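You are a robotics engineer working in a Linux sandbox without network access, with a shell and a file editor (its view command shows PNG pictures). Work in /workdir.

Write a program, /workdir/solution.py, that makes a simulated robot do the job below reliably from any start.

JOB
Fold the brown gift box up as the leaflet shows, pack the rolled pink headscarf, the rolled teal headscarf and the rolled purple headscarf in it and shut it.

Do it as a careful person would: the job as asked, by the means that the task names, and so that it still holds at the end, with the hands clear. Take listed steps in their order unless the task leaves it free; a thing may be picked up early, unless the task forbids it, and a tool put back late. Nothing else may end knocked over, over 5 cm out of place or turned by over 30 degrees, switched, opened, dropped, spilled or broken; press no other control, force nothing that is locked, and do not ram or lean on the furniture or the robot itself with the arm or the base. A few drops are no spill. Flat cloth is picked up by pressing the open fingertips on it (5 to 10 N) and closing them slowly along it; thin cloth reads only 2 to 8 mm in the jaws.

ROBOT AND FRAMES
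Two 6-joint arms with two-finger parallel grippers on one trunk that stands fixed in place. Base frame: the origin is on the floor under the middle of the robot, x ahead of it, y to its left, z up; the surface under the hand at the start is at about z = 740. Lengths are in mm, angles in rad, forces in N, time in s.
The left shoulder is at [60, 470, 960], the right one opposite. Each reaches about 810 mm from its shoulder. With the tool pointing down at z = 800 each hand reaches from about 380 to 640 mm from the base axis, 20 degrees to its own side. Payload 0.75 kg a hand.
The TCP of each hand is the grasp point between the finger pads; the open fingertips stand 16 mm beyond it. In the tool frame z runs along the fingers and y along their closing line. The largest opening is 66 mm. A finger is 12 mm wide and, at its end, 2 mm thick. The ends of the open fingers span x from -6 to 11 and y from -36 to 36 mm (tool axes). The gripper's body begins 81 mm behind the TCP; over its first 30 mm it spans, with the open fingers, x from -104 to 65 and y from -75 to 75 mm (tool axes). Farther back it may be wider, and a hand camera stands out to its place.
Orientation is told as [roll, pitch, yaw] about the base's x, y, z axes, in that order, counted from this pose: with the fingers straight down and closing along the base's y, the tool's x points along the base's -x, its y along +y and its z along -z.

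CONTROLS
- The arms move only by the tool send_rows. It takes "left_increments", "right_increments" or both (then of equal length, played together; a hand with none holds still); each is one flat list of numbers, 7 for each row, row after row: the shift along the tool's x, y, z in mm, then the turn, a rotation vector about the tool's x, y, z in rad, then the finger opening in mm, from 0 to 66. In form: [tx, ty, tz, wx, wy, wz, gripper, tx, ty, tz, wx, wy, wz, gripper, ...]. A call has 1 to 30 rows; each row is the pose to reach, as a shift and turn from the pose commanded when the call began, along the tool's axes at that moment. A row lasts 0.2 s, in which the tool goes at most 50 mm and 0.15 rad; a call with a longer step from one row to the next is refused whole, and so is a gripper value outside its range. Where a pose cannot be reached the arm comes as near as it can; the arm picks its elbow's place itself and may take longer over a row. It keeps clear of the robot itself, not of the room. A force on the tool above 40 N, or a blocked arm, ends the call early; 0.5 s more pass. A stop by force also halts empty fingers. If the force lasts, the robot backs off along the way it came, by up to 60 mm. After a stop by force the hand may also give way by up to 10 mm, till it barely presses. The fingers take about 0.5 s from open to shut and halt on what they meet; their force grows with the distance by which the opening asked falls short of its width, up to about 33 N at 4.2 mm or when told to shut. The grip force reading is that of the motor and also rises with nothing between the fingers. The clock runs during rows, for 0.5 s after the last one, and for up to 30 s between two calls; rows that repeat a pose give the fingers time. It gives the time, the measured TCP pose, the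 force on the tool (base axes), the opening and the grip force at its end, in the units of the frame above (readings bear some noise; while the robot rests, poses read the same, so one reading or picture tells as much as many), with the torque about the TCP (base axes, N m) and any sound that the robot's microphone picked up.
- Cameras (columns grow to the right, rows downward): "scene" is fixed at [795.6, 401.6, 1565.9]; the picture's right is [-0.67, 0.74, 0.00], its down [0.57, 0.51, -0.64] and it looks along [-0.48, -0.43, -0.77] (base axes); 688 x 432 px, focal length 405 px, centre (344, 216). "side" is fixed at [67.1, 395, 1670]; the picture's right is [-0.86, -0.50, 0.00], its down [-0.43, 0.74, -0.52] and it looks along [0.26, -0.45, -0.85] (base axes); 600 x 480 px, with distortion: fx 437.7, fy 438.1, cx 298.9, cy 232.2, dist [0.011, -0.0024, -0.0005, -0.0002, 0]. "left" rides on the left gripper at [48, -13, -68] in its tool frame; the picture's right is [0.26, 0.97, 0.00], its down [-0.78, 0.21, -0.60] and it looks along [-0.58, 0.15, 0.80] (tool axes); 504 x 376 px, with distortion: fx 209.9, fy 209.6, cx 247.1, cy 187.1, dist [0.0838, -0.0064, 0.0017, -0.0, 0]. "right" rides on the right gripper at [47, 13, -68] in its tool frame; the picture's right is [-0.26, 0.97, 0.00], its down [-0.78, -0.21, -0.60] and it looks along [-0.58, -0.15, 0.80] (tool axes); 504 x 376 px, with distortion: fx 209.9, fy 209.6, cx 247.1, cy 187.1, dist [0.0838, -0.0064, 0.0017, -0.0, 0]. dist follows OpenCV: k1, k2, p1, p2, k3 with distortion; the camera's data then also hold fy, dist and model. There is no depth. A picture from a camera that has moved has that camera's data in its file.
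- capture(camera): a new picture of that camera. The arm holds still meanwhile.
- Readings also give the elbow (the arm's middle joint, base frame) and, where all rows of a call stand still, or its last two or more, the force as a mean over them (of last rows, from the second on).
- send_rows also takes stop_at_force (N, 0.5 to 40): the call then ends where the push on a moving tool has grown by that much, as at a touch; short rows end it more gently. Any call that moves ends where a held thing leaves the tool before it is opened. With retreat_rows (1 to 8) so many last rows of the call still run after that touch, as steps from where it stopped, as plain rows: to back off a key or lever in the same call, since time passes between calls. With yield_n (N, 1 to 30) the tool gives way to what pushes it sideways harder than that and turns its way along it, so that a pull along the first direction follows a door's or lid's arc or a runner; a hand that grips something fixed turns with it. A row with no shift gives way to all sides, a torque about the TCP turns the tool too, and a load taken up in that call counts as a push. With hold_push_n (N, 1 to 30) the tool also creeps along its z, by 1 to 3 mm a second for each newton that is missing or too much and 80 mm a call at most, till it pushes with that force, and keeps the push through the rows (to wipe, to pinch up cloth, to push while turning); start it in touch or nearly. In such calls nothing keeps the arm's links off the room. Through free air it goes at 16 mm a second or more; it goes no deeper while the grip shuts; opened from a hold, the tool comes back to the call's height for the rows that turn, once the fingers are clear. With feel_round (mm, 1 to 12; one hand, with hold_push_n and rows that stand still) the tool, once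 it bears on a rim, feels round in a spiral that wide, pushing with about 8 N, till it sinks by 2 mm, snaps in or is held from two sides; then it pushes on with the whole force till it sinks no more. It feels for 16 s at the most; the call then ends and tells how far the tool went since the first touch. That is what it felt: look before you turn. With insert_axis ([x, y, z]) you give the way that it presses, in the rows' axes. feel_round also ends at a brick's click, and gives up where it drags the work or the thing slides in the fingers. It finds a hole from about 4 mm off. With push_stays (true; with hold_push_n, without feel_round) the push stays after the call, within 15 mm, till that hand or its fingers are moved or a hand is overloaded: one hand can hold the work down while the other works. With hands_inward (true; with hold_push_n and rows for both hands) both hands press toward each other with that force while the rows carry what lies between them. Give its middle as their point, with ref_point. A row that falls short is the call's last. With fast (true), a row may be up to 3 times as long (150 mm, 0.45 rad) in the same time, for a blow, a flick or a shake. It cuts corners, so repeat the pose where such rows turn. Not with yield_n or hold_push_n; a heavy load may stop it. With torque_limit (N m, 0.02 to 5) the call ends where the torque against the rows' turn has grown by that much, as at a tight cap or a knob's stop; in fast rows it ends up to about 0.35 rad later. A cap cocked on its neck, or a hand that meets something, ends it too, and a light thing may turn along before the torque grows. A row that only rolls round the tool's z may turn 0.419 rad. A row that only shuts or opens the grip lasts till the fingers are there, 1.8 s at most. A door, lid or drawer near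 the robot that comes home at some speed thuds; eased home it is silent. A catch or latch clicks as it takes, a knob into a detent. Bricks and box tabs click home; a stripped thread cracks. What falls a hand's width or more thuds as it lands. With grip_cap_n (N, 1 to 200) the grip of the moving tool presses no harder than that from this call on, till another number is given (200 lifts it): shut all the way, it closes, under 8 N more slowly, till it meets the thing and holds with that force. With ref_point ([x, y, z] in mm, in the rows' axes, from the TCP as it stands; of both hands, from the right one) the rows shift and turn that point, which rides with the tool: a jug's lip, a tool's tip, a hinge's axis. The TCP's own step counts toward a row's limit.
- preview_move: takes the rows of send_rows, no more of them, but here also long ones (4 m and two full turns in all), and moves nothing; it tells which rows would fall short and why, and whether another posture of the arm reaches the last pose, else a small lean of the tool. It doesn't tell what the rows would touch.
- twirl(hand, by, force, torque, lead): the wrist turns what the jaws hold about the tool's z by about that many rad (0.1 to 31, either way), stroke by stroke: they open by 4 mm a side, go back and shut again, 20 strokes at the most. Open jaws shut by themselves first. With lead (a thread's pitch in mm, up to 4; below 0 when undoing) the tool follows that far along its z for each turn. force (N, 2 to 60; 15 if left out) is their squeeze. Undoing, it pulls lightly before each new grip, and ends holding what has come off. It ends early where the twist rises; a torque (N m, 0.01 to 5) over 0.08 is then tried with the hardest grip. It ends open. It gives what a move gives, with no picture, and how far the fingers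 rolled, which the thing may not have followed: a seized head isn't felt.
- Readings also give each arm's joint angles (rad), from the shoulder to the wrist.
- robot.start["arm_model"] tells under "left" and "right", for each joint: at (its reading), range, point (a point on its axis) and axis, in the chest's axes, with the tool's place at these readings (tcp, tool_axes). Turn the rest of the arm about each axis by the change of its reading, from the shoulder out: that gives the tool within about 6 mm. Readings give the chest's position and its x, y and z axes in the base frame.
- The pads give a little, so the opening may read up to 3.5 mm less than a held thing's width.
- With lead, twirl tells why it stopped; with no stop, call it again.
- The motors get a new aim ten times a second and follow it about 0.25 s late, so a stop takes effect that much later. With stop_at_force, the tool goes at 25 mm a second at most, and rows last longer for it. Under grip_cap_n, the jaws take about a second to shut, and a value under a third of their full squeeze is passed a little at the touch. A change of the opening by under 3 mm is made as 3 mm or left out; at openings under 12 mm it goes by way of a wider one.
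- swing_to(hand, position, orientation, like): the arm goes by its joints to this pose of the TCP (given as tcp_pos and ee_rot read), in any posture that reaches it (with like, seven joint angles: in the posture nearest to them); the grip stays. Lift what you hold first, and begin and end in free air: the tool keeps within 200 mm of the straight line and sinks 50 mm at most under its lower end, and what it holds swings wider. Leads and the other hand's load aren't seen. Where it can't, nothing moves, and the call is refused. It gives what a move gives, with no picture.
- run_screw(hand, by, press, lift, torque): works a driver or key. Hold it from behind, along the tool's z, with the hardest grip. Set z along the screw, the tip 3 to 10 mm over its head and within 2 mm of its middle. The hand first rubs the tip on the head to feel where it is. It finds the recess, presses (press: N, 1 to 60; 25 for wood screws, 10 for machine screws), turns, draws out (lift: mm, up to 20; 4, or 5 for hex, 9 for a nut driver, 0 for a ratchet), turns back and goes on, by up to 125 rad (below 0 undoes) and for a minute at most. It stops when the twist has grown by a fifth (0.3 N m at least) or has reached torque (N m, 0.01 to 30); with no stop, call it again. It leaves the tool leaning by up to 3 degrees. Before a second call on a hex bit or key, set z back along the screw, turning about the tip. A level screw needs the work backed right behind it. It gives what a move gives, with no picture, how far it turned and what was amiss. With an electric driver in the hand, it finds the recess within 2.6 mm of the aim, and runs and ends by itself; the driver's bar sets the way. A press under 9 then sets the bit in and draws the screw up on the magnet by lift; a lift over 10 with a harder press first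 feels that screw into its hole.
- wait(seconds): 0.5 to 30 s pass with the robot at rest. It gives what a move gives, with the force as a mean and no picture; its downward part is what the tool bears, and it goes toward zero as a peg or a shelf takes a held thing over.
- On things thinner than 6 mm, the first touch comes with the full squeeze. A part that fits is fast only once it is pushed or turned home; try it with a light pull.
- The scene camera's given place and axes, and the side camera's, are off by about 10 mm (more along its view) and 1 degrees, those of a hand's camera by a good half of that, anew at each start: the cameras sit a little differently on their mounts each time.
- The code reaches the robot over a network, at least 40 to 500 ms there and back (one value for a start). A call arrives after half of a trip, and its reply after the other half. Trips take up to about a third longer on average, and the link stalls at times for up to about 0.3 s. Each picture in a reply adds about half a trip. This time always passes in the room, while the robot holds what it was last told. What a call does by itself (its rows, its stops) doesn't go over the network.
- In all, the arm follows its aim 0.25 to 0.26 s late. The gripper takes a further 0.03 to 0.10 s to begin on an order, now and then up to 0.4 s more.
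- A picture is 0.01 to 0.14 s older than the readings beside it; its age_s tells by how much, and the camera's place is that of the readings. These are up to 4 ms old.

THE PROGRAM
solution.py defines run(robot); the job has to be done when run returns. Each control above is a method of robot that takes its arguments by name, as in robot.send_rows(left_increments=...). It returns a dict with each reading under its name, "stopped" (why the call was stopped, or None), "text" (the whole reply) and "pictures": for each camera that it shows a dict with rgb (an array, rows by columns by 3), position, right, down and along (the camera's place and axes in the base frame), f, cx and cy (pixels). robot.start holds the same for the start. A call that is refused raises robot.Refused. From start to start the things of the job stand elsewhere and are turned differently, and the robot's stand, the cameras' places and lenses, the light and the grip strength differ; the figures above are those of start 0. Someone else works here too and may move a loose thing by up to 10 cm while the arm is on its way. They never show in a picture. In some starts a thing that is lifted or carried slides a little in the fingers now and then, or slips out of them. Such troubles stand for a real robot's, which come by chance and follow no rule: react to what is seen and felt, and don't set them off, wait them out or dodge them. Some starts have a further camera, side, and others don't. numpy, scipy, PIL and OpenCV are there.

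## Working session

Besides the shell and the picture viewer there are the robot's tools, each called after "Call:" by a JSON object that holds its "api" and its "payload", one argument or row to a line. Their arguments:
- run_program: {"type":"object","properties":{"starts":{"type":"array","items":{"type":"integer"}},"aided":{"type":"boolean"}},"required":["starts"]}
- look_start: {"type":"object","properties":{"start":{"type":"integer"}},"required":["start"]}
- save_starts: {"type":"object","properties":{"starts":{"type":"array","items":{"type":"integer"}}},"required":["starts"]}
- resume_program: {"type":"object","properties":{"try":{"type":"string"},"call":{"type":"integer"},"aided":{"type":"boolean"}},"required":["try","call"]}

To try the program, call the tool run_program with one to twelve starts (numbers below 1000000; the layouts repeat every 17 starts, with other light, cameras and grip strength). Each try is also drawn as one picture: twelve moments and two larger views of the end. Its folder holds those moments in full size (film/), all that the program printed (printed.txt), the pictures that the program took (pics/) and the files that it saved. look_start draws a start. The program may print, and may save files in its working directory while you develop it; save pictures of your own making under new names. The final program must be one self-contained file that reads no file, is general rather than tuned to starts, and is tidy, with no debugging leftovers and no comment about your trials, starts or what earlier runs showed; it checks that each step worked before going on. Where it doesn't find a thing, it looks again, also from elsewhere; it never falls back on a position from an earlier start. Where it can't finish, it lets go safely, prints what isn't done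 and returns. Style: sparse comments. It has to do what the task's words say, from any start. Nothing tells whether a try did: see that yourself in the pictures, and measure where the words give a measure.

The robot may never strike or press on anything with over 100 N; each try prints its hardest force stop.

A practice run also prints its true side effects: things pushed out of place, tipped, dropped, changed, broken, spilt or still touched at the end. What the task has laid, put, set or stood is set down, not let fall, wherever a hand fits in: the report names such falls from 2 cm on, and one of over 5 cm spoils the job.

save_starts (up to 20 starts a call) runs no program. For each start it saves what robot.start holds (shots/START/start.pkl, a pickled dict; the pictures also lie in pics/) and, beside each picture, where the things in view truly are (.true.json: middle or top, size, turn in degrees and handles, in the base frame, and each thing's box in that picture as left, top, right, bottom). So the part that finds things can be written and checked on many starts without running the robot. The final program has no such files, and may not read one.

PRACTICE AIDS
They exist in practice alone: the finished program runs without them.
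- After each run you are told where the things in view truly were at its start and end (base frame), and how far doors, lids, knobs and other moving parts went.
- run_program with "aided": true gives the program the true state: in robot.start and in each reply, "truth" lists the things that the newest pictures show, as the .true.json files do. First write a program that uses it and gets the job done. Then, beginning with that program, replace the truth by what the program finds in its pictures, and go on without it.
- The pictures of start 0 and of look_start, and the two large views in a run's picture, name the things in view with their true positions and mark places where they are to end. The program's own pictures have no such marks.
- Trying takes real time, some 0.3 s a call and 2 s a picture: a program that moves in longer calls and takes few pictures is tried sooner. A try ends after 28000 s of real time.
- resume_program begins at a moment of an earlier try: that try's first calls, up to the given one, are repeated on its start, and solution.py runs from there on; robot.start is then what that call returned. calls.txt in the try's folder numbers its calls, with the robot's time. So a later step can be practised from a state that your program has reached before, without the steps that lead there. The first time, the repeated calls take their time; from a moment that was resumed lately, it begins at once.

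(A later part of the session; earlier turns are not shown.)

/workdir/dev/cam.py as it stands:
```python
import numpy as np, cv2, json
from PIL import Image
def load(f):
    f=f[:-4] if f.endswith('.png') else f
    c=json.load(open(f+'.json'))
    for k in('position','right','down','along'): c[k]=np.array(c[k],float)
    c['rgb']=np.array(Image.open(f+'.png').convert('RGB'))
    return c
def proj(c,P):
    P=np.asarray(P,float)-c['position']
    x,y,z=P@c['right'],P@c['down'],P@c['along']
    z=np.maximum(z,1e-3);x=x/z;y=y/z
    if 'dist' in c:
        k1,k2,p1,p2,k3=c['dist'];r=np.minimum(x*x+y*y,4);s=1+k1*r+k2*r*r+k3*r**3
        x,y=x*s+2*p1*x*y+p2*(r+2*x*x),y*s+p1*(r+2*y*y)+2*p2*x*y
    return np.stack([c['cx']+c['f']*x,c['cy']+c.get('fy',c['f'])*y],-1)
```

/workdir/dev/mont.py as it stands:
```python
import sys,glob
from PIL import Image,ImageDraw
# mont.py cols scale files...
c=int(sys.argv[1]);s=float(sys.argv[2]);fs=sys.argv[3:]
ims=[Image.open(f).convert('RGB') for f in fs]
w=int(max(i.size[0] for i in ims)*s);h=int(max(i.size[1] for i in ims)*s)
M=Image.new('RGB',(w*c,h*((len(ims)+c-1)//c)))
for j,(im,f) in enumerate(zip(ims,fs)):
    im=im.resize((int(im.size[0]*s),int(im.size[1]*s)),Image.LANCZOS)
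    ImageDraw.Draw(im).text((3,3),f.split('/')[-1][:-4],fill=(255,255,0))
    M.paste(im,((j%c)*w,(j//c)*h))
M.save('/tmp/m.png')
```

View /tmp/m.png

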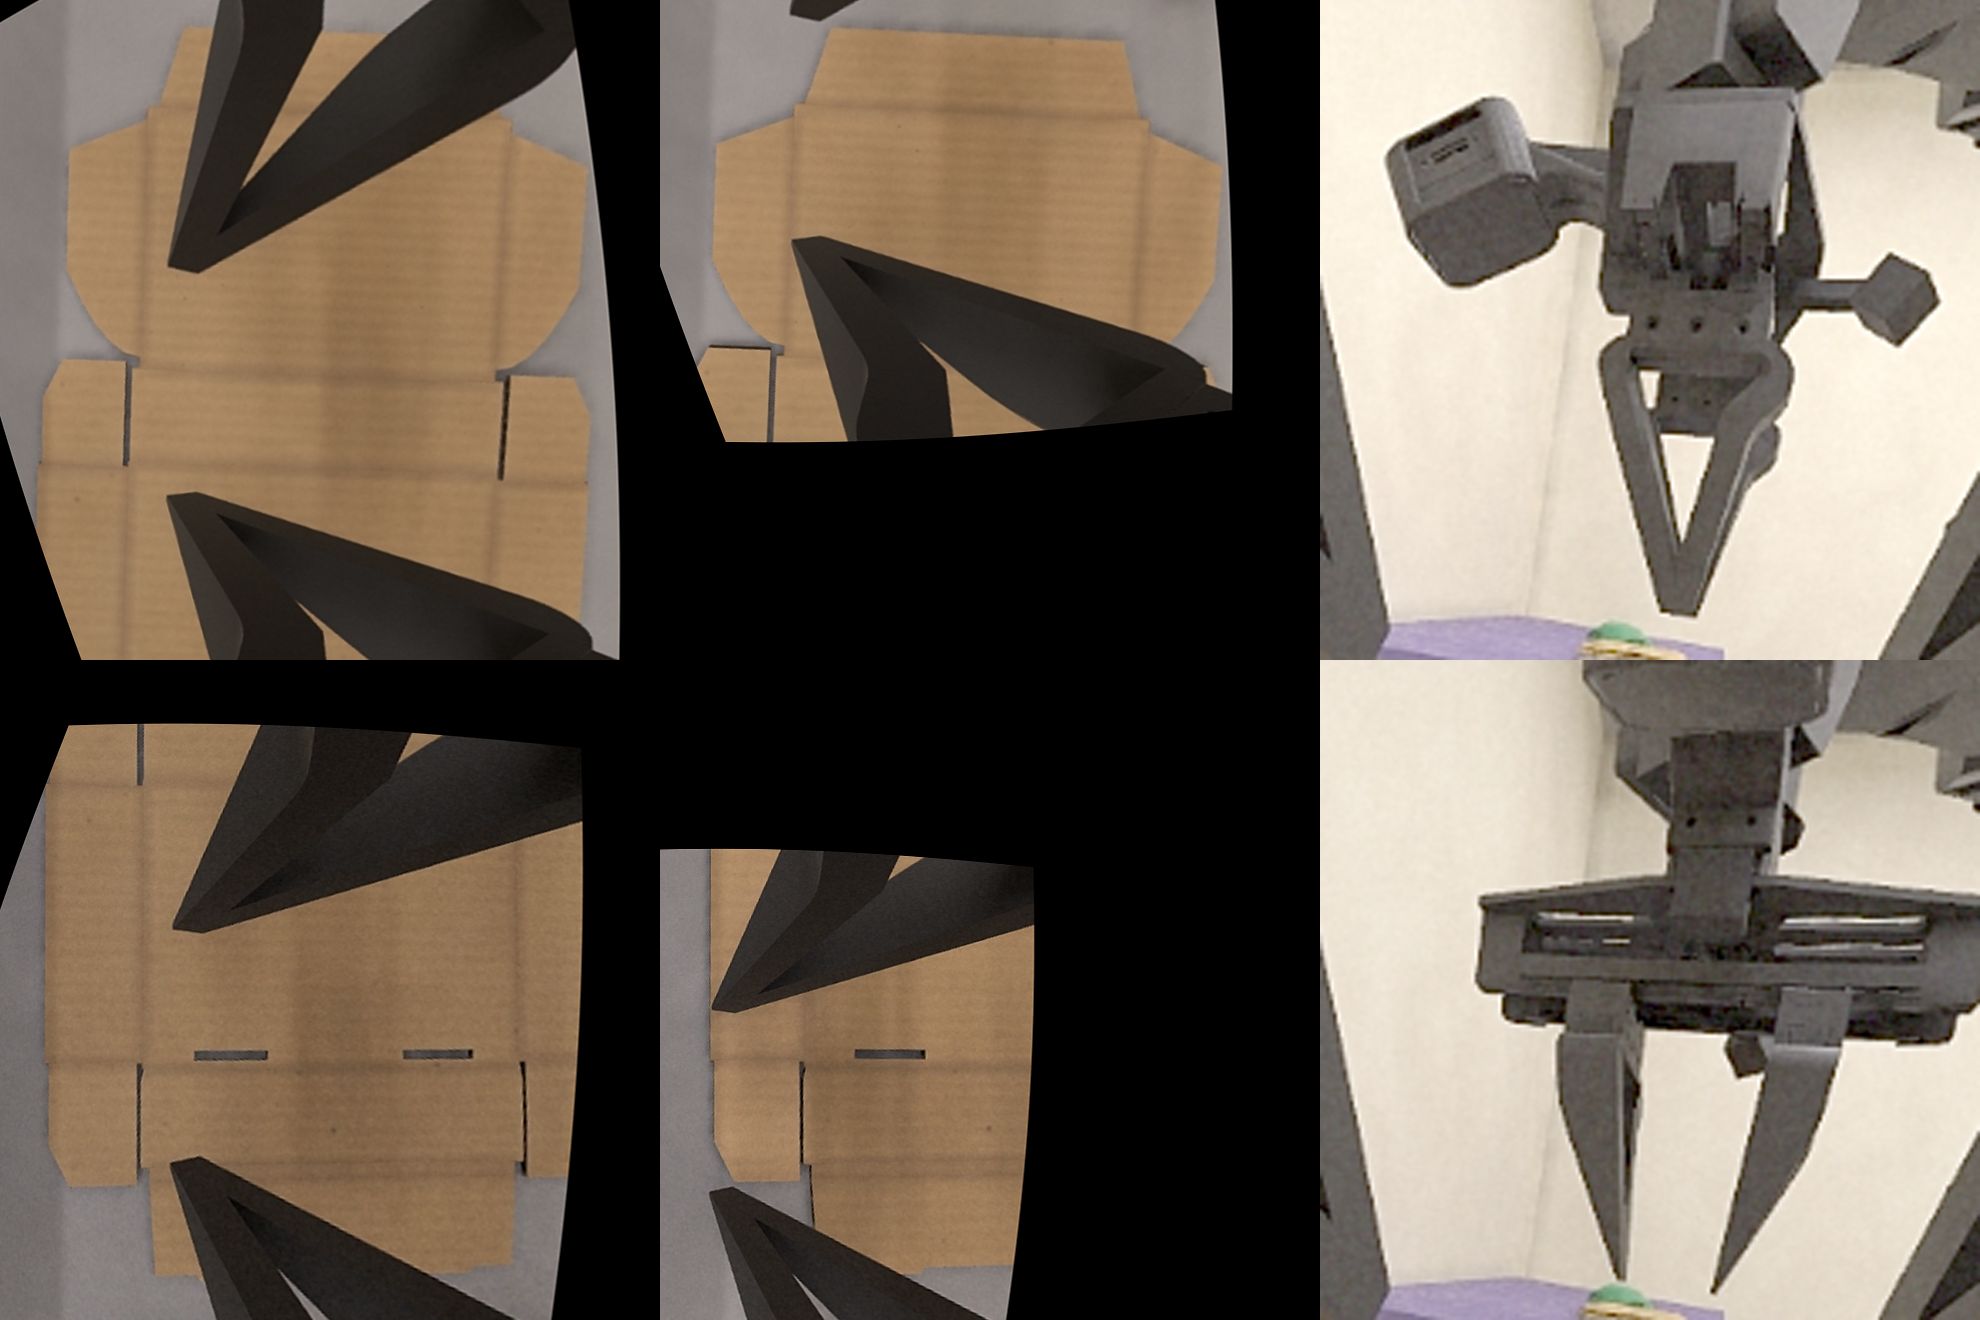

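```bash
cd /workdir; cat >> dev/cam.py <<'E'
from scipy.spatial.transform import Rotation as Rot
from scipy.ndimage import map_coordinates
HALF=[(0,-172),(34,-172),(34,-175),(70,-175),(70,-172),(91.5,-172),(91.5,-119.5),(95.5,-119.5),(95.5,-71.5),(98,-71.5),(98,-127),(135,-127),(143,-107),(143,-68),(144.5,-68),(144.5,68),(143,68),(143,103),(135,122),(98,122),(98,71.5),(95.5,71.5),(95.5,119.5),(92,119.5),(92,126),(104,131),(118,146),(128,165),(128,232),(92,247),(92,252.7),(87,252.7),(77,292.5),(0,292.5)]
def samples(half=None,step=4):
    half=np.array(HALF if half is None else half,float)
    poly=np.vstack([half,half[::-1][1:-1]*[-1,1]])
    P=[];T=[]
    def add(poly,minl=12):
        for a,b in zip(poly,np.roll(poly,-1,0)):
            L=np.linalg.norm(b-a)
            if L<minl: continue
            t=(b-a)/L
            if abs(t[0])<.01 and 94<abs(a[0])<99: continue
            for s in np.arange(3,L-2.9,step): P.append(a+t*s);T.append(t)
    add(poly)
    P=np.array(P);T=np.array(T)
    return np.c_[P,np.full(len(P),3.)],np.c_[T,np.zeros(len(P))]
def moved(c,x):
    d=dict(c);R=Rot.from_rotvec(x[3:6]).as_matrix()
    d['position']=c['position']+x[:3]
    for k in('right','down','along'): d[k]=R@c[k]
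    return d
def feat(rgb):
    f=rgb.astype(np.float32)
    F=cv2.GaussianBlur(f[...,0]-f[...,2],(0,0),0.8)
    v=cv2.GaussianBlur(f.max(2),(0,0),1)
    dark=cv2.morphologyEx((v<65).astype(np.uint8),cv2.MORPH_OPEN,np.ones((7,7),np.uint8))
    return F,cv2.dilate(dark,np.ones((9,9),np.uint8))>0
def fit(c,P,T,rngs=(25,16,10,6,4,3,3),dbg=False):
    F,bad=feat(c['rgb']);H,W=F.shape
    N=np.cross(T,[0,0,1.])
    for rg in rngs:
        uv=proj(c,P);t=proj(c,P+T*.5)-uv;t/=np.linalg.norm(t,axis=1)[:,None]+1e-9
        n=np.c_[t[:,1],-t[:,0]];n*=np.sign(((proj(c,P+N*.5)-uv)*n).sum(1))[:,None]
        s=np.arange(-rg,rg+.1,.5)
        Q=uv[:,None]+s[None,:,None]*n[:,None]
        smp=lambda A,Q,o=1:map_coordinates(A,[Q[...,1],Q[...,0]],order=o,mode='nearest')
        G=smp(F,Q-1.5*n[:,None])-smp(F,Q+1.5*n[:,None])
        G[smp(bad.astype(np.uint8),Q,0)>0]=0
        k=G.argmax(1).clip(1,len(s)-2);i=np.arange(len(k))
        a,b,d=G[i,k-1],G[i,k],G[i,k+1]
        off=s[k]+.5*np.clip(.5*(a-d)/np.minimum(a-2*b+d,-1e-6),-1,1)
        ok=(b>15)&(uv[:,0]>4)&(uv[:,0]<W-5)&(uv[:,1]>4)&(uv[:,1]<H-5)&((P-c['position'])@c['along']>20)&(smp(bad.astype(np.uint8),uv,0)==0)
        J=np.stack([((proj(moved(c,e),P)-uv)*n).sum(1)/e.sum() for e in np.diag([.1]*3+[1e-4]*3)],1)
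        x=np.zeros(6);w=ok*1.
        for it in range(8):
            x=np.linalg.solve((J.T*w)@J+np.diag([1e-3]*3+[100]*3)*rg,(J.T*w)@off)
            r=off-J@x;w=ok/(1+(r/max(rg/8,.5))**2)
        c=moved(c,x)
    return c,r,ok,np.linalg.inv((J.T*w)@J)
E
cat > /tmp/a.py <<'E'
import sys,glob;sys.path.insert(0,'dev')
from cam import *
np.set_printoptions(precision=2,suppress=True,linewidth=160)
P,T=samples();B=np.array([401,-42,740.])
s=4;X,Y=np.meshgrid(np.arange(-160,160,1/s),np.arange(310,-190,-1/s));acc=0;ws=0
for f in sorted(glob.glob('runs/004_start4/pics/*.png'))[4:18]:
    c=load(f);c['position']=c['position']-B
    d,r,ok,C=fit(c,P,T)
    Rr=np.array([d[k] for k in('right','down','along')]).T@np.array([c[k] for k in('right','down','along')])
    print(f[-13:],ok.sum(),np.median(abs(r[ok])).round(2),d['position']-c['position'],np.degrees(Rot.from_matrix(Rr).as_rotvec()),np.sqrt(np.diag(C))[:3])
    if np.sqrt(np.diag(C))[:3].max()>1.5: continue
    G=np.stack([X,Y,0*X+3],-1);uv=proj(d,G).astype(np.float32)
    im=cv2.remap(c['rgb'],uv[...,0],uv[...,1],cv2.INTER_CUBIC).astype(float)
    w=cv2.remap((~feat(c['rgb'])[1]).astype(np.float32),uv[...,0],uv[...,1],cv2.INTER_NEAREST)*(100/np.linalg.norm(G-d['position'],axis=-1))**6
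    acc=acc+im*w[...,None];ws=ws+w
M=(acc/(ws[...,None]+1e-9)).astype(np.uint8).copy()
h=np.array(HALF);poly=np.vstack([h,h[::-1]*[-1,1]])
for a,b in zip(poly,np.roll(poly,-1,0)):
    for t in np.linspace(0,1,int(np.linalg.norm(b-a)/2)+2):
        q=a+(b-a)*t;M[int(round((310-q[1])*s)),int(round((q[0]+160)*s))]=(0,0,255)
Image.fromarray(np.rot90(M)).save('/tmp/m.png')
E
python3 /tmp/a.py
```

```text
/003_left.png 164 0.29 [9.86 5.89 9.15] [-3.05  0.76  2.55] [2.03 2.24 1.45]
/005_left.png 175 0.26 [7.48 2.3  9.6 ] [-1.89  0.8   1.9 ] [1.61 0.89 1.4 ]
/008_left.png 123 0.33 [14.28 -6.8   7.26] [0.08 1.36 3.34] [0.96 1.77 0.33]
/010_left.png 51 0.09 [20.73 -3.05  5.49] [-0.78  3.17  4.27] [ 6.65 15.33  6.62]
/012_left.png 134 0.43 [4.92 1.04 7.36] [-1.88  0.14  2.32] [1.08 0.68 0.48]
/014_left.png 46 0.33 [-13.21  -5.96  -6.49] [ 0.01 -7.09  1.31] [14.09 17.48 14.17]
018_right.png 182 0.18 [-12.64   2.64  -5.37] [ 0.65 -2.85 -0.01] [0.52 1.03 0.42]
020_right.png 91 0.2 [-11.59   4.92  -5.66] [-0.62 -2.51  0.25] [1.71 1.56 2.15]
022_right.png 62 0.18 [-18.93  -2.67   5.34] [ 3.47 -3.6   0.9 ] [4.21 5.05 6.77]
025_right.png 67 0.2 [-11.37  -3.4    6.7 ] [ 3.93 -2.68  0.14] [4.35 7.65 2.31]
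/029_left.png 117 0.16 [20.43 -3.64 15.78] [-1.53  2.99  2.22] [2.13 4.91 2.13]
030_right.png 117 0.17 [-4.95  0.33  4.28] [ 1.53 -0.94  0.54] [3.08 4.16 3.  ]
/034_left.png 103 0.22 [ 3.15 21.97  0.06] [-6.66 -0.46  1.87] [4.36 4.76 3.94]
035_right.png 119 0.19 [-7.24  7.03  1.92] [ 0.15 -1.4   0.54] [2.75 1.16 2.78]
```

View /tmp/m.png

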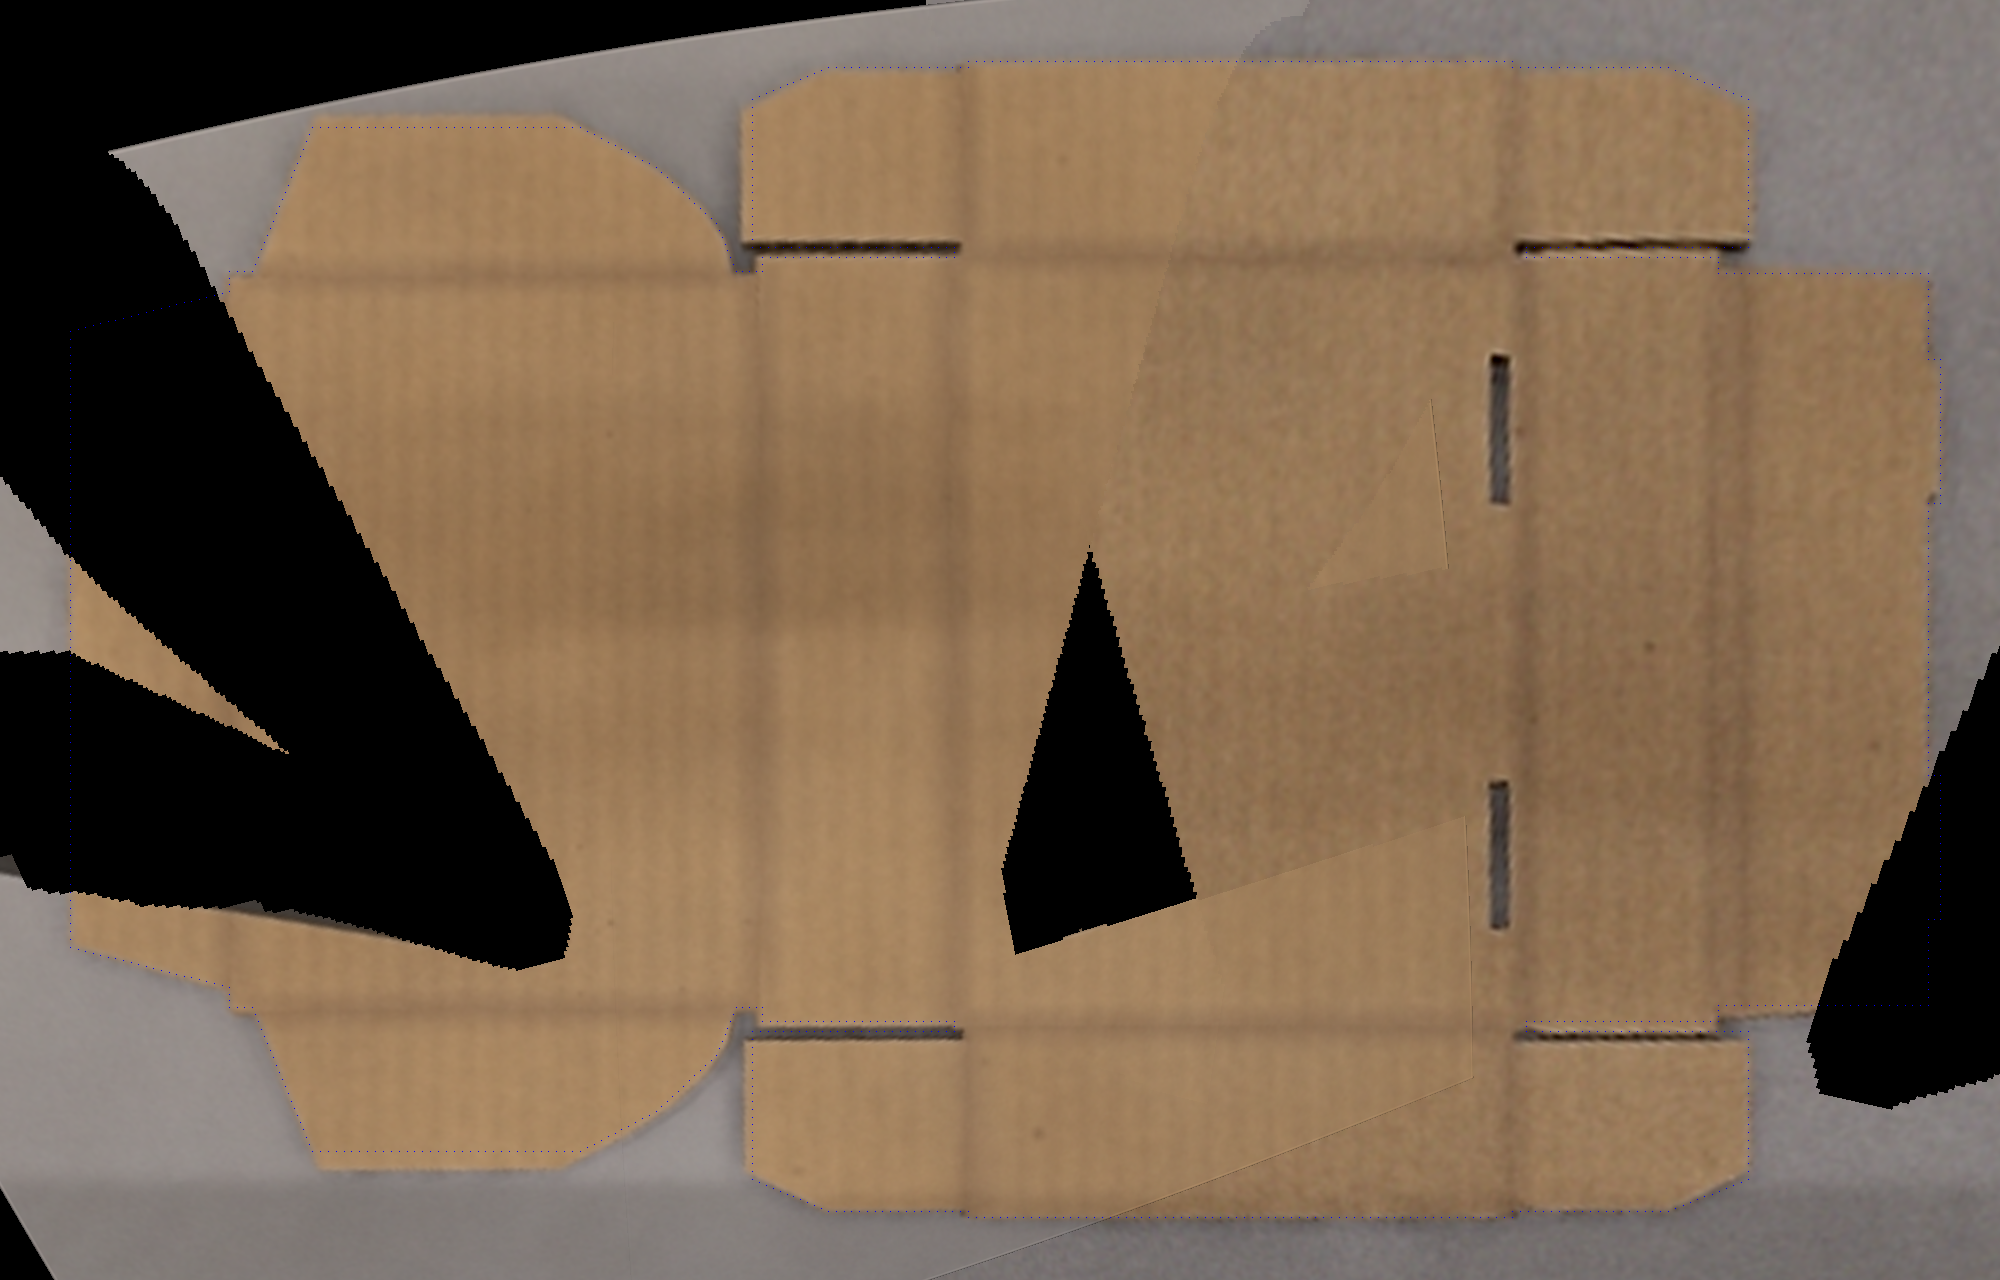

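```bash
cd /workdir; cat > dev/fing.py <<'E'
import sys,glob,pickle;sys.path.insert(0,'dev')
from cam import *
from scipy.optimize import least_squares
np.set_printoptions(precision=2,suppress=True,linewidth=160)
R0=np.diag([-1.,1,-1])
def nominal(h):
    out=[]
    for i in range(17):
        d=pickle.load(open(f'shots/{i}/start.pkl','rb'));c=d['pictures'][h]
        R=Rot.from_euler('xyz',d[h+'_ee_rot']).as_matrix()@R0
        out.append(np.r_[R.T@(c['position']-d[h+'_tcp_pos']),R.T@c['right'],R.T@c['down'],R.T@c['along'],c['f'],c['cx'],c['cy'],c['dist'][0]])
    out=np.array(out);print(h,out.mean(0).round(4).tolist(),out.std(0).round(3).tolist());return out.mean(0)
NOM={h:nominal(h) for h in('left','right')}
def toolcam(c,h):
    d=dict(c);n=NOM[h];d['position']=n[:3];d['right']=n[3:6];d['down']=n[6:9];d['along']=n[9:12];return d
def verts(m,w,sg,L=32):
    xa,xb,sa,sb,t0,k,gap=m
    V=[(x,sg*(w/2+gap+t),16-l) for l in(0,L) for x in(xa-sa*l,xb+sb*l) for t in(0,t0+k*l)]
    return np.array(V)
def hull_edges(c,m,w,sg):
    V=verts(m,w,sg);uv=proj(c,V);ix=cv2.convexHull(uv.astype(np.float32),returnPoints=False).ravel()
    return [(a,b) for a,b in zip(ix,np.roll(ix,-1)) if not(a>=4 and b>=4)],uv.mean(0)
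def measure(c,m,w,rg):
    V=cv2.GaussianBlur(c['rgb'].astype(np.float32).mean(2),(0,0),.7);obs=[]
    for sg in(-1,1):
        E,mid=hull_edges(c,m,w,sg);W=verts(m,w,sg)
        for a,b in E:
            l=np.linalg.norm(np.diff(proj(c,W[[a,b]]),axis=0))
            if l<8: continue
            for t in np.arange(3,l-2.9,2 if l<30 else 4)/l:
                p=W[a]+(W[b]-W[a])*t;uv=proj(c,p);d=proj(c,p+(W[b]-W[a])*.01)-uv;d/=np.linalg.norm(d);n=np.array([d[1],-d[0]]);n*=np.sign(n@(uv-mid))
                s=np.arange(-rg,rg+.1,.25);Q=uv+s[:,None]*n
                f=lambda Q:map_coordinates(V,[Q[:,1],Q[:,0]],order=1)
                G=f(Q+n)-f(Q-n);k=G.argmax()
                if G[k]>12 and 0<k<len(s)-1: obs.append((sg,a,b,t,*Q[k],*n))
    return np.array(obs)
def resid(c,m,w,o):
    Vs={sg:verts(m,w,sg) for sg in(-1,1)};A=np.stack([Vs[-1],Vs[1]])
    si=(o[:,0]>0).astype(int);a=A[si,o[:,1].astype(int)];b=A[si,o[:,2].astype(int)]
    return ((proj(c,a+(b-a)*o[:,3:4])-o[:,4:6])*o[:,6:8]).sum(1)
if __name__=='__main__':
    groups=[]
    r='runs/004_start4/pics/'
    groups.append([(toolcam(load(r+n),'left'),w) for n,w in(('029_left',66),('034_left',40),('038_left',20))])
    groups.append([(toolcam(load(r+n),'right'),w) for n,w in(('030_right',66),('035_right',40),('039_right',20))])
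    for i in range(17):
        for h in('left','right'): groups.append([(toolcam(load(f'shots/{i}/pics/000_{h}'),h),66)])
    m=np.array([-3,6,.3,.35,1,.33,0.]);X=np.zeros((len(groups),6))
    from scipy.sparse import lil_matrix
    for rg in(25,15,8,4,3):
        O=[[measure(moved(c,x),m,w,rg) for c,w in g] for g,x in zip(groups,X)]
        def fun(v):
            m=v[:7];X=v[7:].reshape(-1,6)
            return np.concatenate([np.r_[np.concatenate([resid(moved(c,x),m,w,o) for (c,w),o in zip(g,og)]),x[:3]/6,x[3:]/.012] for g,x,og in zip(groups,X,O)])
        ns=[sum(len(o) for o in og)+6 for og in O];S=lil_matrix((sum(ns),7+X.size));k=0
        for i,n in enumerate(ns): S[k:k+n,:7]=1;S[k:k+n,7+6*i:13+6*i]=1;k+=n
        s=least_squares(fun,np.r_[m,X.ravel()],jac_sparsity=S,loss='cauchy',f_scale=max(rg/5,.7),x_scale='jac',max_nfev=40)
        m=s.x[:7];X=s.x[7:].reshape(-1,6);print(rg,m,np.median(abs(s.fun)))
    print(X[:8]*[1,1,1,57,57,57]);print(X.mean(0),X.std(0)*[1,1,1,57,57,57])
    ims=[]
    for g,x in list(zip(groups,X))[:4]:
        for c,w in g:
            im=cv2.resize((255*(c['rgb'][90:230,110:390]/255.)**.6).astype(np.uint8),None,fx=3,fy=3,interpolation=cv2.INTER_CUBIC)
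            for sg in(-1,1):
                V=verts(m,w,sg)
                for a,b in hull_edges(moved(c,x),m,w,sg)[0]:
                    for q in proj(moved(c,x),np.linspace(V[a],V[b],12)): cv2.circle(im,tuple(((q-[110,90])*3+1).round().astype(int).tolist()),1,(255,0,0),-1)
            ims.append(im)
    Image.fromarray(np.vstack([np.hstack([ims[0],ims[2]]),np.hstack([ims[3],ims[6]])])).save('/tmp/m.png')
E
time python3 dev/fing.py
```

```text
left [47.6869, -12.8226, -68.5962, 0.2562, 0.9666, -0.0002, -0.7757, 0.2055, -0.5967, -0.5768, 0.153, 0.8024, 209.9, 247.1, 187.1, 0.0838] [0.916, 0.875, 0.131, 0.001, 0.0, 0.001, 0.001, 0.001, 0.001, 0.001, 0.001, 0.001, 0.0, 0.0, 0.0, 0.0]
right [47.6065, 12.6683, -68.2233, -0.2554, 0.9669, -0.0004, -0.7758, -0.2052, -0.5967, -0.577, -0.1521, 0.8024, 209.9, 247.1, 187.1, 0.0838] [0.562, 0.398, 0.334, 0.001, 0.0, 0.001, 0.0, 0.001, 0.001, 0.001, 0.001, 0.0, 0.0, 0.0, 0.0, 0.0]
25 [-3.18  6.1   0.19  0.28  1.76  0.17  0.55] 0.561562803186593
15 [-3.64  6.19  0.17  0.29  1.68  0.2   0.49] 0.35639734442740456
8 [-3.74  6.2   0.17  0.29  1.45  0.2   0.51] 0.30078040267857203
4 [-3.79  6.23  0.17  0.29  1.21  0.21  0.52] 0.26030711482865515
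3 [-3.83  6.25  0.17  0.28  1.02  0.21  0.53] 0.24889261375175215
[[ -2.92   0.7   -7.39   0.03  -1.77  -0.04]
 [  2.71  -0.92  -2.27   0.36   0.69   0.23]
 [  1.7    1.72 -12.39   0.02  -0.44  -1.29]
 [ -1.64  -0.26   1.95  -0.85  -0.54  -0.48]
 [ -0.27  -0.06  -1.65   0.56  -0.29   0.31]
 [  1.86  -1.23  -1.83   0.38   0.01   1.06]
 [ -2.07   1.73   4.36   0.27  -0.2   -0.08]
 [  4.33   2.32 -10.66  -1.15   0.24   0.23]]
[-1.17  0.11 -1.33 -0.   -0.   -0.  ] [3.76 1.9  5.19 0.9  1.09 0.66]
real	0m14.715s
user	0m14.730s
sys	0m0.124s
```

View /tmp/m.png

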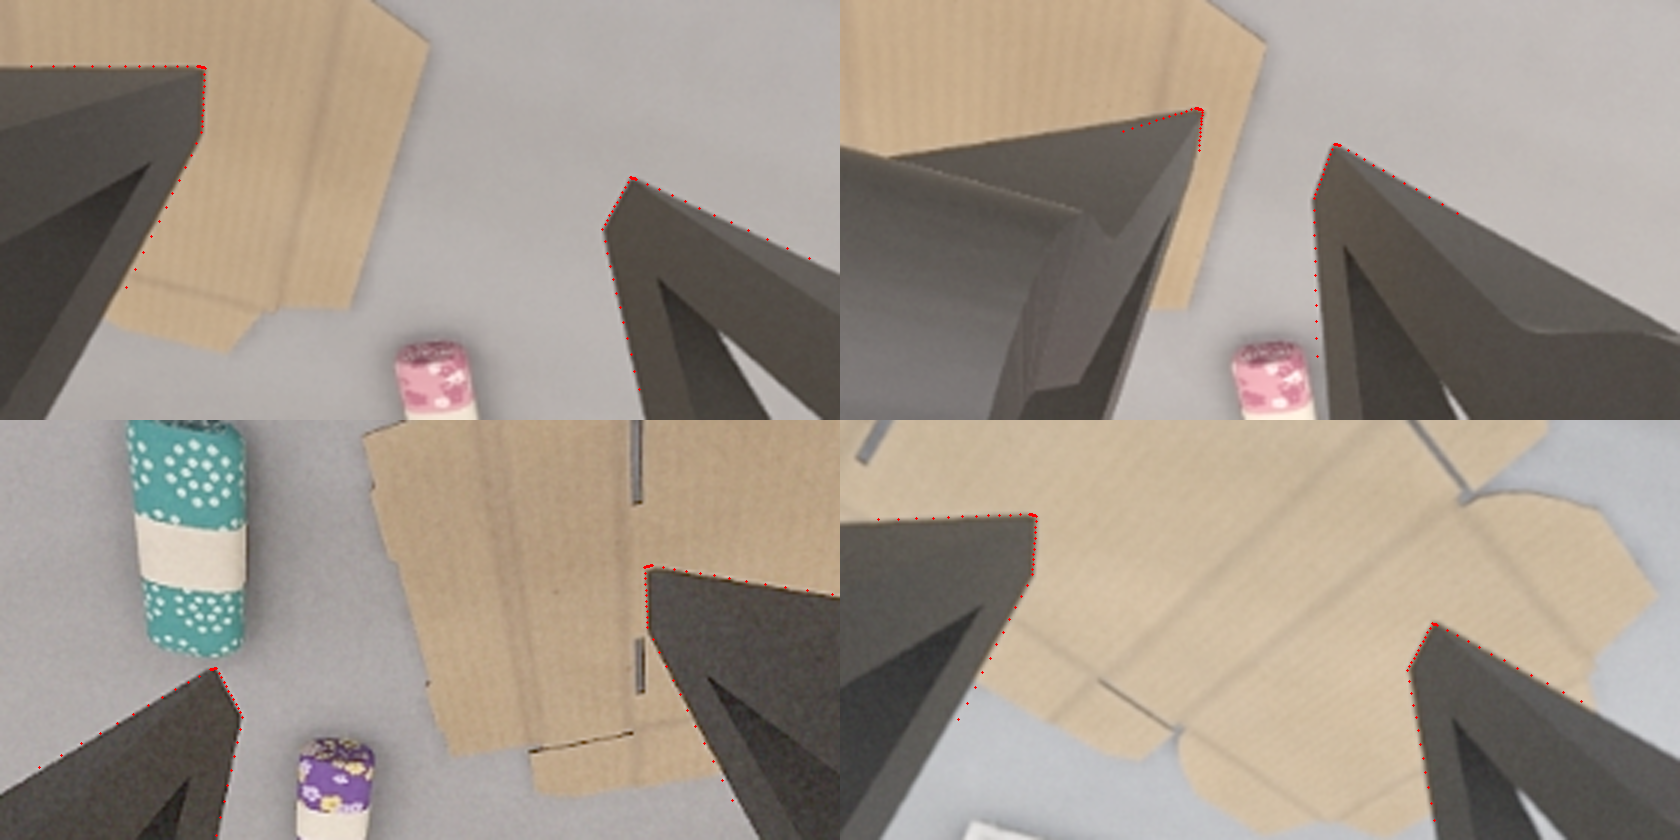

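```bash
cd /workdir; python3 - <<'E'
s=open('dev/fing.py').read()
s=s.replace("""    xa,xb,sa,sb,t0,k,gap=m
    V=[(x,sg*(w/2+gap+t),16-l) for l in(0,L) for x in(xa-sa*l,xb+sb*l) for t in(0,t0+k*l)]""","""    xa,xb,sa,sb,t0,k,gap,ki=m
    V=[(x,sg*(w/2+gap+t+ki*l),16-l) for l in(0,L) for x in(xa-sa*l,xb+sb*l) for t in(0,t0+k*l)]""")
s=s.replace("m=np.array([-3,6,.3,.35,1,.33,0.])","m=np.array([-3,6,.25,.3,1,.33,0.,0.06])").replace("v[:7]","v[:8]").replace("v[7:]","v[8:]").replace("7+X.size","8+X.size").replace(":7]=1",":8]=1").replace("7+6*i:13+6*i","8+6*i:14+6*i").replace("s.x[:7]","s.x[:8]").replace("s.x[7:]","s.x[8:]").replace("print(rg,m,","print(rg,m.round(3).tolist(),")
open('dev/fing.py','w').write(s)
E
python3 dev/fing.py | tail -n +3
```

```text
25 [-3.403, 6.559, 0.292, 0.246, 1.666, 0.264, 0.394, 0.059] 0.46339646473873125
15 [-3.362, 6.523, 0.305, 0.24, 2.118, 0.259, 0.233, 0.075] 0.24581917578193696
8 [-3.344, 6.53, 0.314, 0.238, 2.119, 0.261, 0.233, 0.079] 0.23026548299961302
4 [-3.338, 6.517, 0.317, 0.238, 2.121, 0.265, 0.227, 0.081] 0.22378844124287353
3 [-3.314, 6.512, 0.32, 0.237, 2.143, 0.266, 0.22, 0.082] 0.2302599513960143
[[ -2.76   0.43  -6.57  -0.2   -1.83   0.09]
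 [  3.17  -0.81  -1.47   0.54   0.77   0.05]
 [  1.74   1.07 -11.52  -0.41  -0.36  -1.22]
 [ -1.58   0.27   2.63  -0.47  -0.37  -0.6 ]
 [ -0.11  -0.57  -0.85   0.17  -0.21   0.48]
 [  2.22  -0.9   -0.86   0.68  -0.01   0.85]
 [ -1.95   1.27   5.3   -0.11  -0.16   0.07]
 [  4.52   3.62  -9.64  -0.39   0.36   0.17]]
[-1.07  0.03 -0.29 -0.   -0.   -0.  ] [3.97 2.29 5.39 0.65 0.8  0.59]
```

```bash
cd /workdir
cat > dev/base1.py <<'E'
import numpy as np, cv2, pickle
from scipy.spatial.transform import Rotation as Rot
from scipy.ndimage import map_coordinates
np.set_printoptions(precision=1,suppress=True,linewidth=160)
A=lambda *v:np.array(v,float)
R0=np.diag([-1.,1,-1])
def rpy(r,p,y): return Rot.from_euler('xyz',[r,p,y]).as_matrix()@R0
def to_rpy(R): return Rot.from_matrix(R@R0).as_euler('xyz')
def rv(v): return Rot.from_rotvec(v).as_matrix()
def logR(R): return Rot.from_matrix(R).as_rotvec()
D=np.radians
def aim(z,x):
    z=A(*z)/np.linalg.norm(z);x=A(*x);x=x-z*(x@z);x/=np.linalg.norm(x);return np.stack([x,np.cross(z,x),z],1)
class Bot:
    def __init__(s,robot):
        s.r=robot; s.last=robot.start
        s.cmd={h:s.meas(h) for h in('left','right')}
        s.g={h:min(66,max(0,s.last[h+'_width'])) for h in('left','right')}
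    def meas(s,h): return np.array(s.last[h+'_tcp_pos'],float),rpy(*s.last[h+'_ee_rot'])
    def rows(s,h,P,quiet=False,**kw):
        for i in range(0,len(P),30):
            pc,Rc=s.cmd[h]; rows=[]
            for q,Q,g in P[i:i+30]: rows+=list(Rc.T@(q-pc))+list(logR(Rc.T@Q))+[g]
            s.last=s.r.send_rows(**{h+'_increments':[float(x) for x in rows]},**kw)
            s.cmd[h]=P[i:i+30][-1][:2];s.g[h]=g
            extra=[l for l in s.last['text'].split('\n') if not l.startswith(('left_','right_','time','chest','truth')) and 'joints allow' not in l]
            if extra: print('   ',extra)
            if s.last['stopped'] or 'out of reach' in s.last['text'] or 'hold_push_n' in kw:
                s.cmd[h]=s.meas(h)
                break
        m=s.meas(h)
        if not quiet: print(h[0],'meas',m[0],'err',m[0]-P[-1][0],np.degrees(logR(m[1]@P[-1][1].T)),'F',s.last[h+'_force'],'w',s.last[h+'_width'],s.last[h+'_grip_force'])
        return s.last
    def move(s,h,p,R=None,g=None,v=40,w=0.12,hold=0,**kw):
        p0,Ra=s.cmd[h]; p=np.array(p,float); R=Ra if R is None else R
        g=s.g[h] if g is None else g
        r=logR(Ra.T@R)
        n=int(max(1,np.ceil(np.linalg.norm(p-p0)/v),np.ceil(np.linalg.norm(r)/w)))
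        P=[(p0+(p-p0)*k/n,Ra@rv(r*k/n),g) for k in range(1,n+1)]
        return s.rows(h,P+[P[-1]]*hold,**kw)
    def tip(s,h,p,R,off,**kw): return s.move(h,A(*p)-R@A(*off),R,**kw)
    def shift(s,h,d,**kw): return s.move(h,s.cmd[h][0]+d,**kw)
    def truth(s,cams=('scene',)):
        T={}
        for c in cams:
            r=s.r.capture(camera=c)
            for t in r['truth']: T[t['name'].replace('brown gift box','b').strip()]=t
        print('   TRUTH',T.get('b',{}).get('centre'),T.get('b',{}).get('yaw'),T.get('b',{}).get('tilt'),{k[2:]:t['now'] for k,t in T.items() if abs(t.get('now',0))>0.4})
        return T
E
cat dev/base1.py > solution.py; cat >> solution.py <<'E'
def run(robot):
    b=Bot(robot);B=A(401,-42,740)
    RL=aim([0,-1,-1],[0,1,-1])
    b.tip('left',B+[50,50,100],RL,[2.6,0,16],g=0)
    b.tip('left',B+[50,50,20],RL,[2.6,0,16])
    b.shift('left',A(0,0,-40),v=4,stop_at_force=4)
    b.shift('left',A(0,0,-5),v=4)
    R=aim([np.sin(D(35)),0,-np.cos(D(35))],[0,-1,0])
    lo=A(2.6,-33.2*np.sign(R[2,1]),16)
    b.tip('right',B+[-160,-25,100],R,lo)
    b.tip('right',B+[-160,-25,20],R,lo)
    b.truth(('right',))
    b.shift('right',A(0,0,-40),v=4,stop_at_force=3)
    b.shift('right',A(0,0,-1),v=4)
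    b.truth(('right',))
    for i in range(5):
        b.shift('right',A(6,0,0),v=3)
        b.truth(('right',))
    for i in range(3):
        b.shift('right',A(3,0,5),v=3)
        b.truth(('right',))
E
```

```text
(no output)
```

Call:
{"api": "run_program", "payload": {
  "starts": [4],
  "aided": true
}}

```text
start 4: the program ran to its end; ended at 22 s after 26 calls; force stops 0; side effects: scarf box is still touched; picture: runs/005_start4/film.png
truly, at the start (base frame, mm): brown gift box middle [401.0, -42.0, 741.0], turned 0.0 degrees; rolled pink headscarf middle [529.0, 325.0, 752.0], turned 117.0 degrees; brown gift box inside top [401.0, -40.0, 743.0], turned 0.0 degrees; rolled teal headscarf middle [333.0, -296.0, 752.0], turned -114.0 degrees; rolled purple headscarf middle [509.0, -291.0, 752.0], turned -111.0 degrees; brown gift box left back ear middle [280.0, 53.0, 741.0], turned to 0.0 degrees (shut 90.0, open 0.0); brown gift box left lid wing middle [290.0, 147.0, 741.0], turned to 0.0 degrees (shut 90.0, open 0.0); brown gift box inner wall middle [401.0, -192.0, 741.0], turned to -0.0 degrees (shut 90.0, open 0.0); brown gift box wall top middle [401.0, -165.0, 741.0], turned to -0.0 degrees (shut 90.0, open 0.0); brown gift box left side middle [280.0, -42.0, 741.0], turned to 0.0 degrees (shut 90.0, open 0.0); brown gift box front wall middle [401.0, -137.0, 741.0], turned to -0.0 degrees (shut 90.0, open 0.0); brown gift box back wall middle [401.0, 54.0, 741.0], turned to -0.0 degrees (shut 90.0, open 0.0); brown gift box left front ear middle [281.0, -139.0, 741.0], turned to -0.0 degrees (shut 90.0, open 0.0); brown gift box lid middle [400.0, 145.0, 741.0], turned to -0.0 degrees (shut 90.0, open 0.0); brown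 gift box lid flap middle [400.0, 231.0, 741.0], turned to 0.0 degrees (shut 90.0, open 0.0); brown gift box right front ear middle [522.0, -139.0, 741.0], turned to -0.0 degrees (shut 90.0, open 0.0)
truly, at the end (base frame, mm): brown gift box middle [401.0, -42.0, 741.0], turned 0.0 degrees; rolled pink headscarf middle [529.0, 325.0, 752.0], turned 117.0 degrees; brown gift box inside top [401.0, -40.0, 743.0], turned 0.0 degrees; rolled teal headscarf middle [333.0, -296.0, 752.0], turned -114.0 degrees; rolled purple headscarf middle [509.0, -291.0, 752.0], turned -111.0 degrees; brown gift box back wall middle [401.0, 54.0, 742.0], turned to 0.0 degrees (shut 90.0, open 0.0); brown gift box right back ear middle [521.0, 54.0, 742.0], turned to 0.0 degrees (shut 90.0, open 0.0); brown gift box left side middle [280.0, -42.0, 742.0], turned to -0.0 degrees (shut 90.0, open 0.0); brown gift box right side middle [522.0, -41.0, 742.0], turned to 0.0 degrees (shut 90.0, open 0.0); brown gift box left front ear middle [281.0, -139.0, 742.0], turned to -0.0 degrees (shut 90.0, open 0.0); brown gift box left back ear middle [280.0, 53.0, 742.0], turned to 0.0 degrees (shut 90.0, open 0.0); brown gift box lid middle [401.0, 145.0, 742.0], turned to -0.0 degrees (shut 90.0, open 0.0); brown gift box right lid wing middle [511.0, 148.0, 742.0], turned to -0.0 degrees (shut 90.0, open 0.0); brown gift box front wall middle [401.0, -137.0, 742.0], turned to -0.0 degrees (shut 90.0, open 0.0); brown gift box right front ear middle [522.0, -139.0, 742.0], turned to -0.0 degrees (shut 90.0, open 0.0); brown gift box wall top middle [401.0, -165.0, 741.0], turned to 0.0 degrees (shut 90.0, open 0.0)
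truly, parts that move: brown gift box left back ear turns from 90 (shut) to 0 (open) degrees: 0 at the start, 0 to 0 on the way, 0 at the end; brown gift box left lid wing turns from 90 (shut) to 0 (open) degrees: 0 at the start, 0 to 0 on the way, -0 at the end; brown gift box inner wall turns from 90 (shut) to 0 (open) degrees: -0 at the start, -0 to -0 on the way, -0 at the end; brown gift box wall top turns from 90 (shut) to 0 (open) degrees: -0 at the start, -0 to -0 on the way, 0 at the end; brown gift box left side turns from 90 (shut) to 0 (open) degrees: 0 at the start, 0 to 0 on the way, -0 at the end; brown gift box front wall turns from 90 (shut) to 0 (open) degrees: -0 at the start, -0 to -0 on the way, -0 at the end; brown gift box back wall turns from 90 (shut) to 0 (open) degrees: -0 at the start, -0 to -0 on the way, 0 at the end; brown gift box left front ear turns from 90 (shut) to 0 (open) degrees: -0 at the start, -0 to -0 on the way, -0 at the end
l meas [448.   16.3 853.2] err [-3.  -1.2  0. ] [ 0.2  0.8 -0.1] F [-3.3, 2.7, 0.8] w 0.0 19.7
l meas [448.8  15.7 779.9] err [-2.2 -1.8  6.7] [-0.5  0.1 -0.3] F [1.1, -0.4, 0.4] w 0.0 19.3
    ["stopped in row 7 (left hand): the force on the tool changed by as much as was asked; the commanded pose now lies on the row's line, as far along as the tool got"]
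l meas [449.3  16.1 756.9] err [-1.7 -1.4 23.7] [-0.4  0.6  0.2] F [0.5, 0.4, 3.4] w 0.0 19.1
l meas [449.5  16.1 757. ] err [0.2 0.  5.1] [ 0.1  0.  -0.1] F [-2.7, 2.3, 3.4] w 0.0 19.2
r meas [262.  -64.  875.9] err [3.  0.4 3.8] [ 0.7 -0.6 -0.9] F [-0.1, 1.0, 1.4] w 66.1 0.0
    ["right hand out of reach, approached as far as the arm can: row 2 (row 2: the arm would meet the robot's body; short by 22.0 mm and 0.0 rad)"]
r meas [266.2 -62.5 824.1] err [ 7.2  1.9 32. ] [ 0.7 -1.2  0.1] F [3.0, 0.3, 7.3] w 65.0 0.2
   TRUTH [401.0, -42.0, 741.0] 0.0 0 {}
    ["right hand out of reach, approached as far as the arm can: row 1 (row 1: the arm would meet the robot's body; short by 4.0 mm and 0.0 rad)"]
r meas [266.2 -62.4 823.7] err [ 0.   0.1 39.6] [0. 0. 0.] F [1.6, 1.3, 8.0] w 65.0 0.1
r meas [266.2 -62.4 823.7] err [0. 0. 1.] [0. 0. 0.] F [1.8, 0.4, 7.4] w 65.0 0.0
   TRUTH [401.0, -42.0, 741.0] 0.0 0 {}
r meas [269.8 -64.2 819.3] err [-2.4 -1.8 -3.4] [-0.2  0.2 -0.3] F [0.4, -2.6, 4.7] w 65.5 0.1
   TRUTH [401.0, -42.0, 741.0] 0.0 0 {}
r meas [269.9 -62.6 819. ] err [-8.3 -0.2 -3.7] [-0.4  0.4  0.3] F [-3.3, -4.5, 7.2] w 65.8 0.1
   TRUTH [401.0, -42.0, 741.0] 0.0 0 {}
r meas [271.  -61.  818.5] err [-13.2   1.4  -4.2] [-0.5  0.6  1. ] F [-5.2, -5.5, 7.2] w 66.1 0.0
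   TRUTH [401.0, -42.0, 741.0] 0.0 0 {}
r meas [274.9 -58.9 818.5] err [-15.3   3.5  -4.2] [-0.2  0.6  1.1] F [-4.8, -3.1, 6.8] w 66.1 0.0
   TRUTH [401.0, -42.0, 741.0] 0.0 0 {}
r meas [282.6 -60.6 818.5] err [-13.6   1.8  -4.2] [-0.1  0.7  0.6] F [-3.1, -1.1, 4.6] w 66.1 0.0
   TRUTH [401.0, -42.0, 741.0] 0.0 0 {}
r meas [293.1 -66.2 818.4] err [-6.1 -3.8 -9.3] [-0.7  0.7 -0.1] F [0.8, -2.1, 2.0] w 66.1 0.0
   TRUTH [401.0, -42.0, 741.0] 0.0 0 {}
r meas [295.6 -67.7 819.2] err [ -6.6  -5.3 -13.5] [-1.4  0.9  0.1] F [-1.2, -2.1, -0.8] w 66.1 0.1
   TRUTH [401.0, -42.0, 741.0] 0.0 0 {}
r meas [297.8 -68.1 820.5] err [ -7.4  -5.7 -17.2] [-1.8  1.1  0.2] F [-0.2, -0.5, -2.1] w 66.1 0.1
   TRUTH [401.0, -42.0, 741.0] 0.0 0 {}
```

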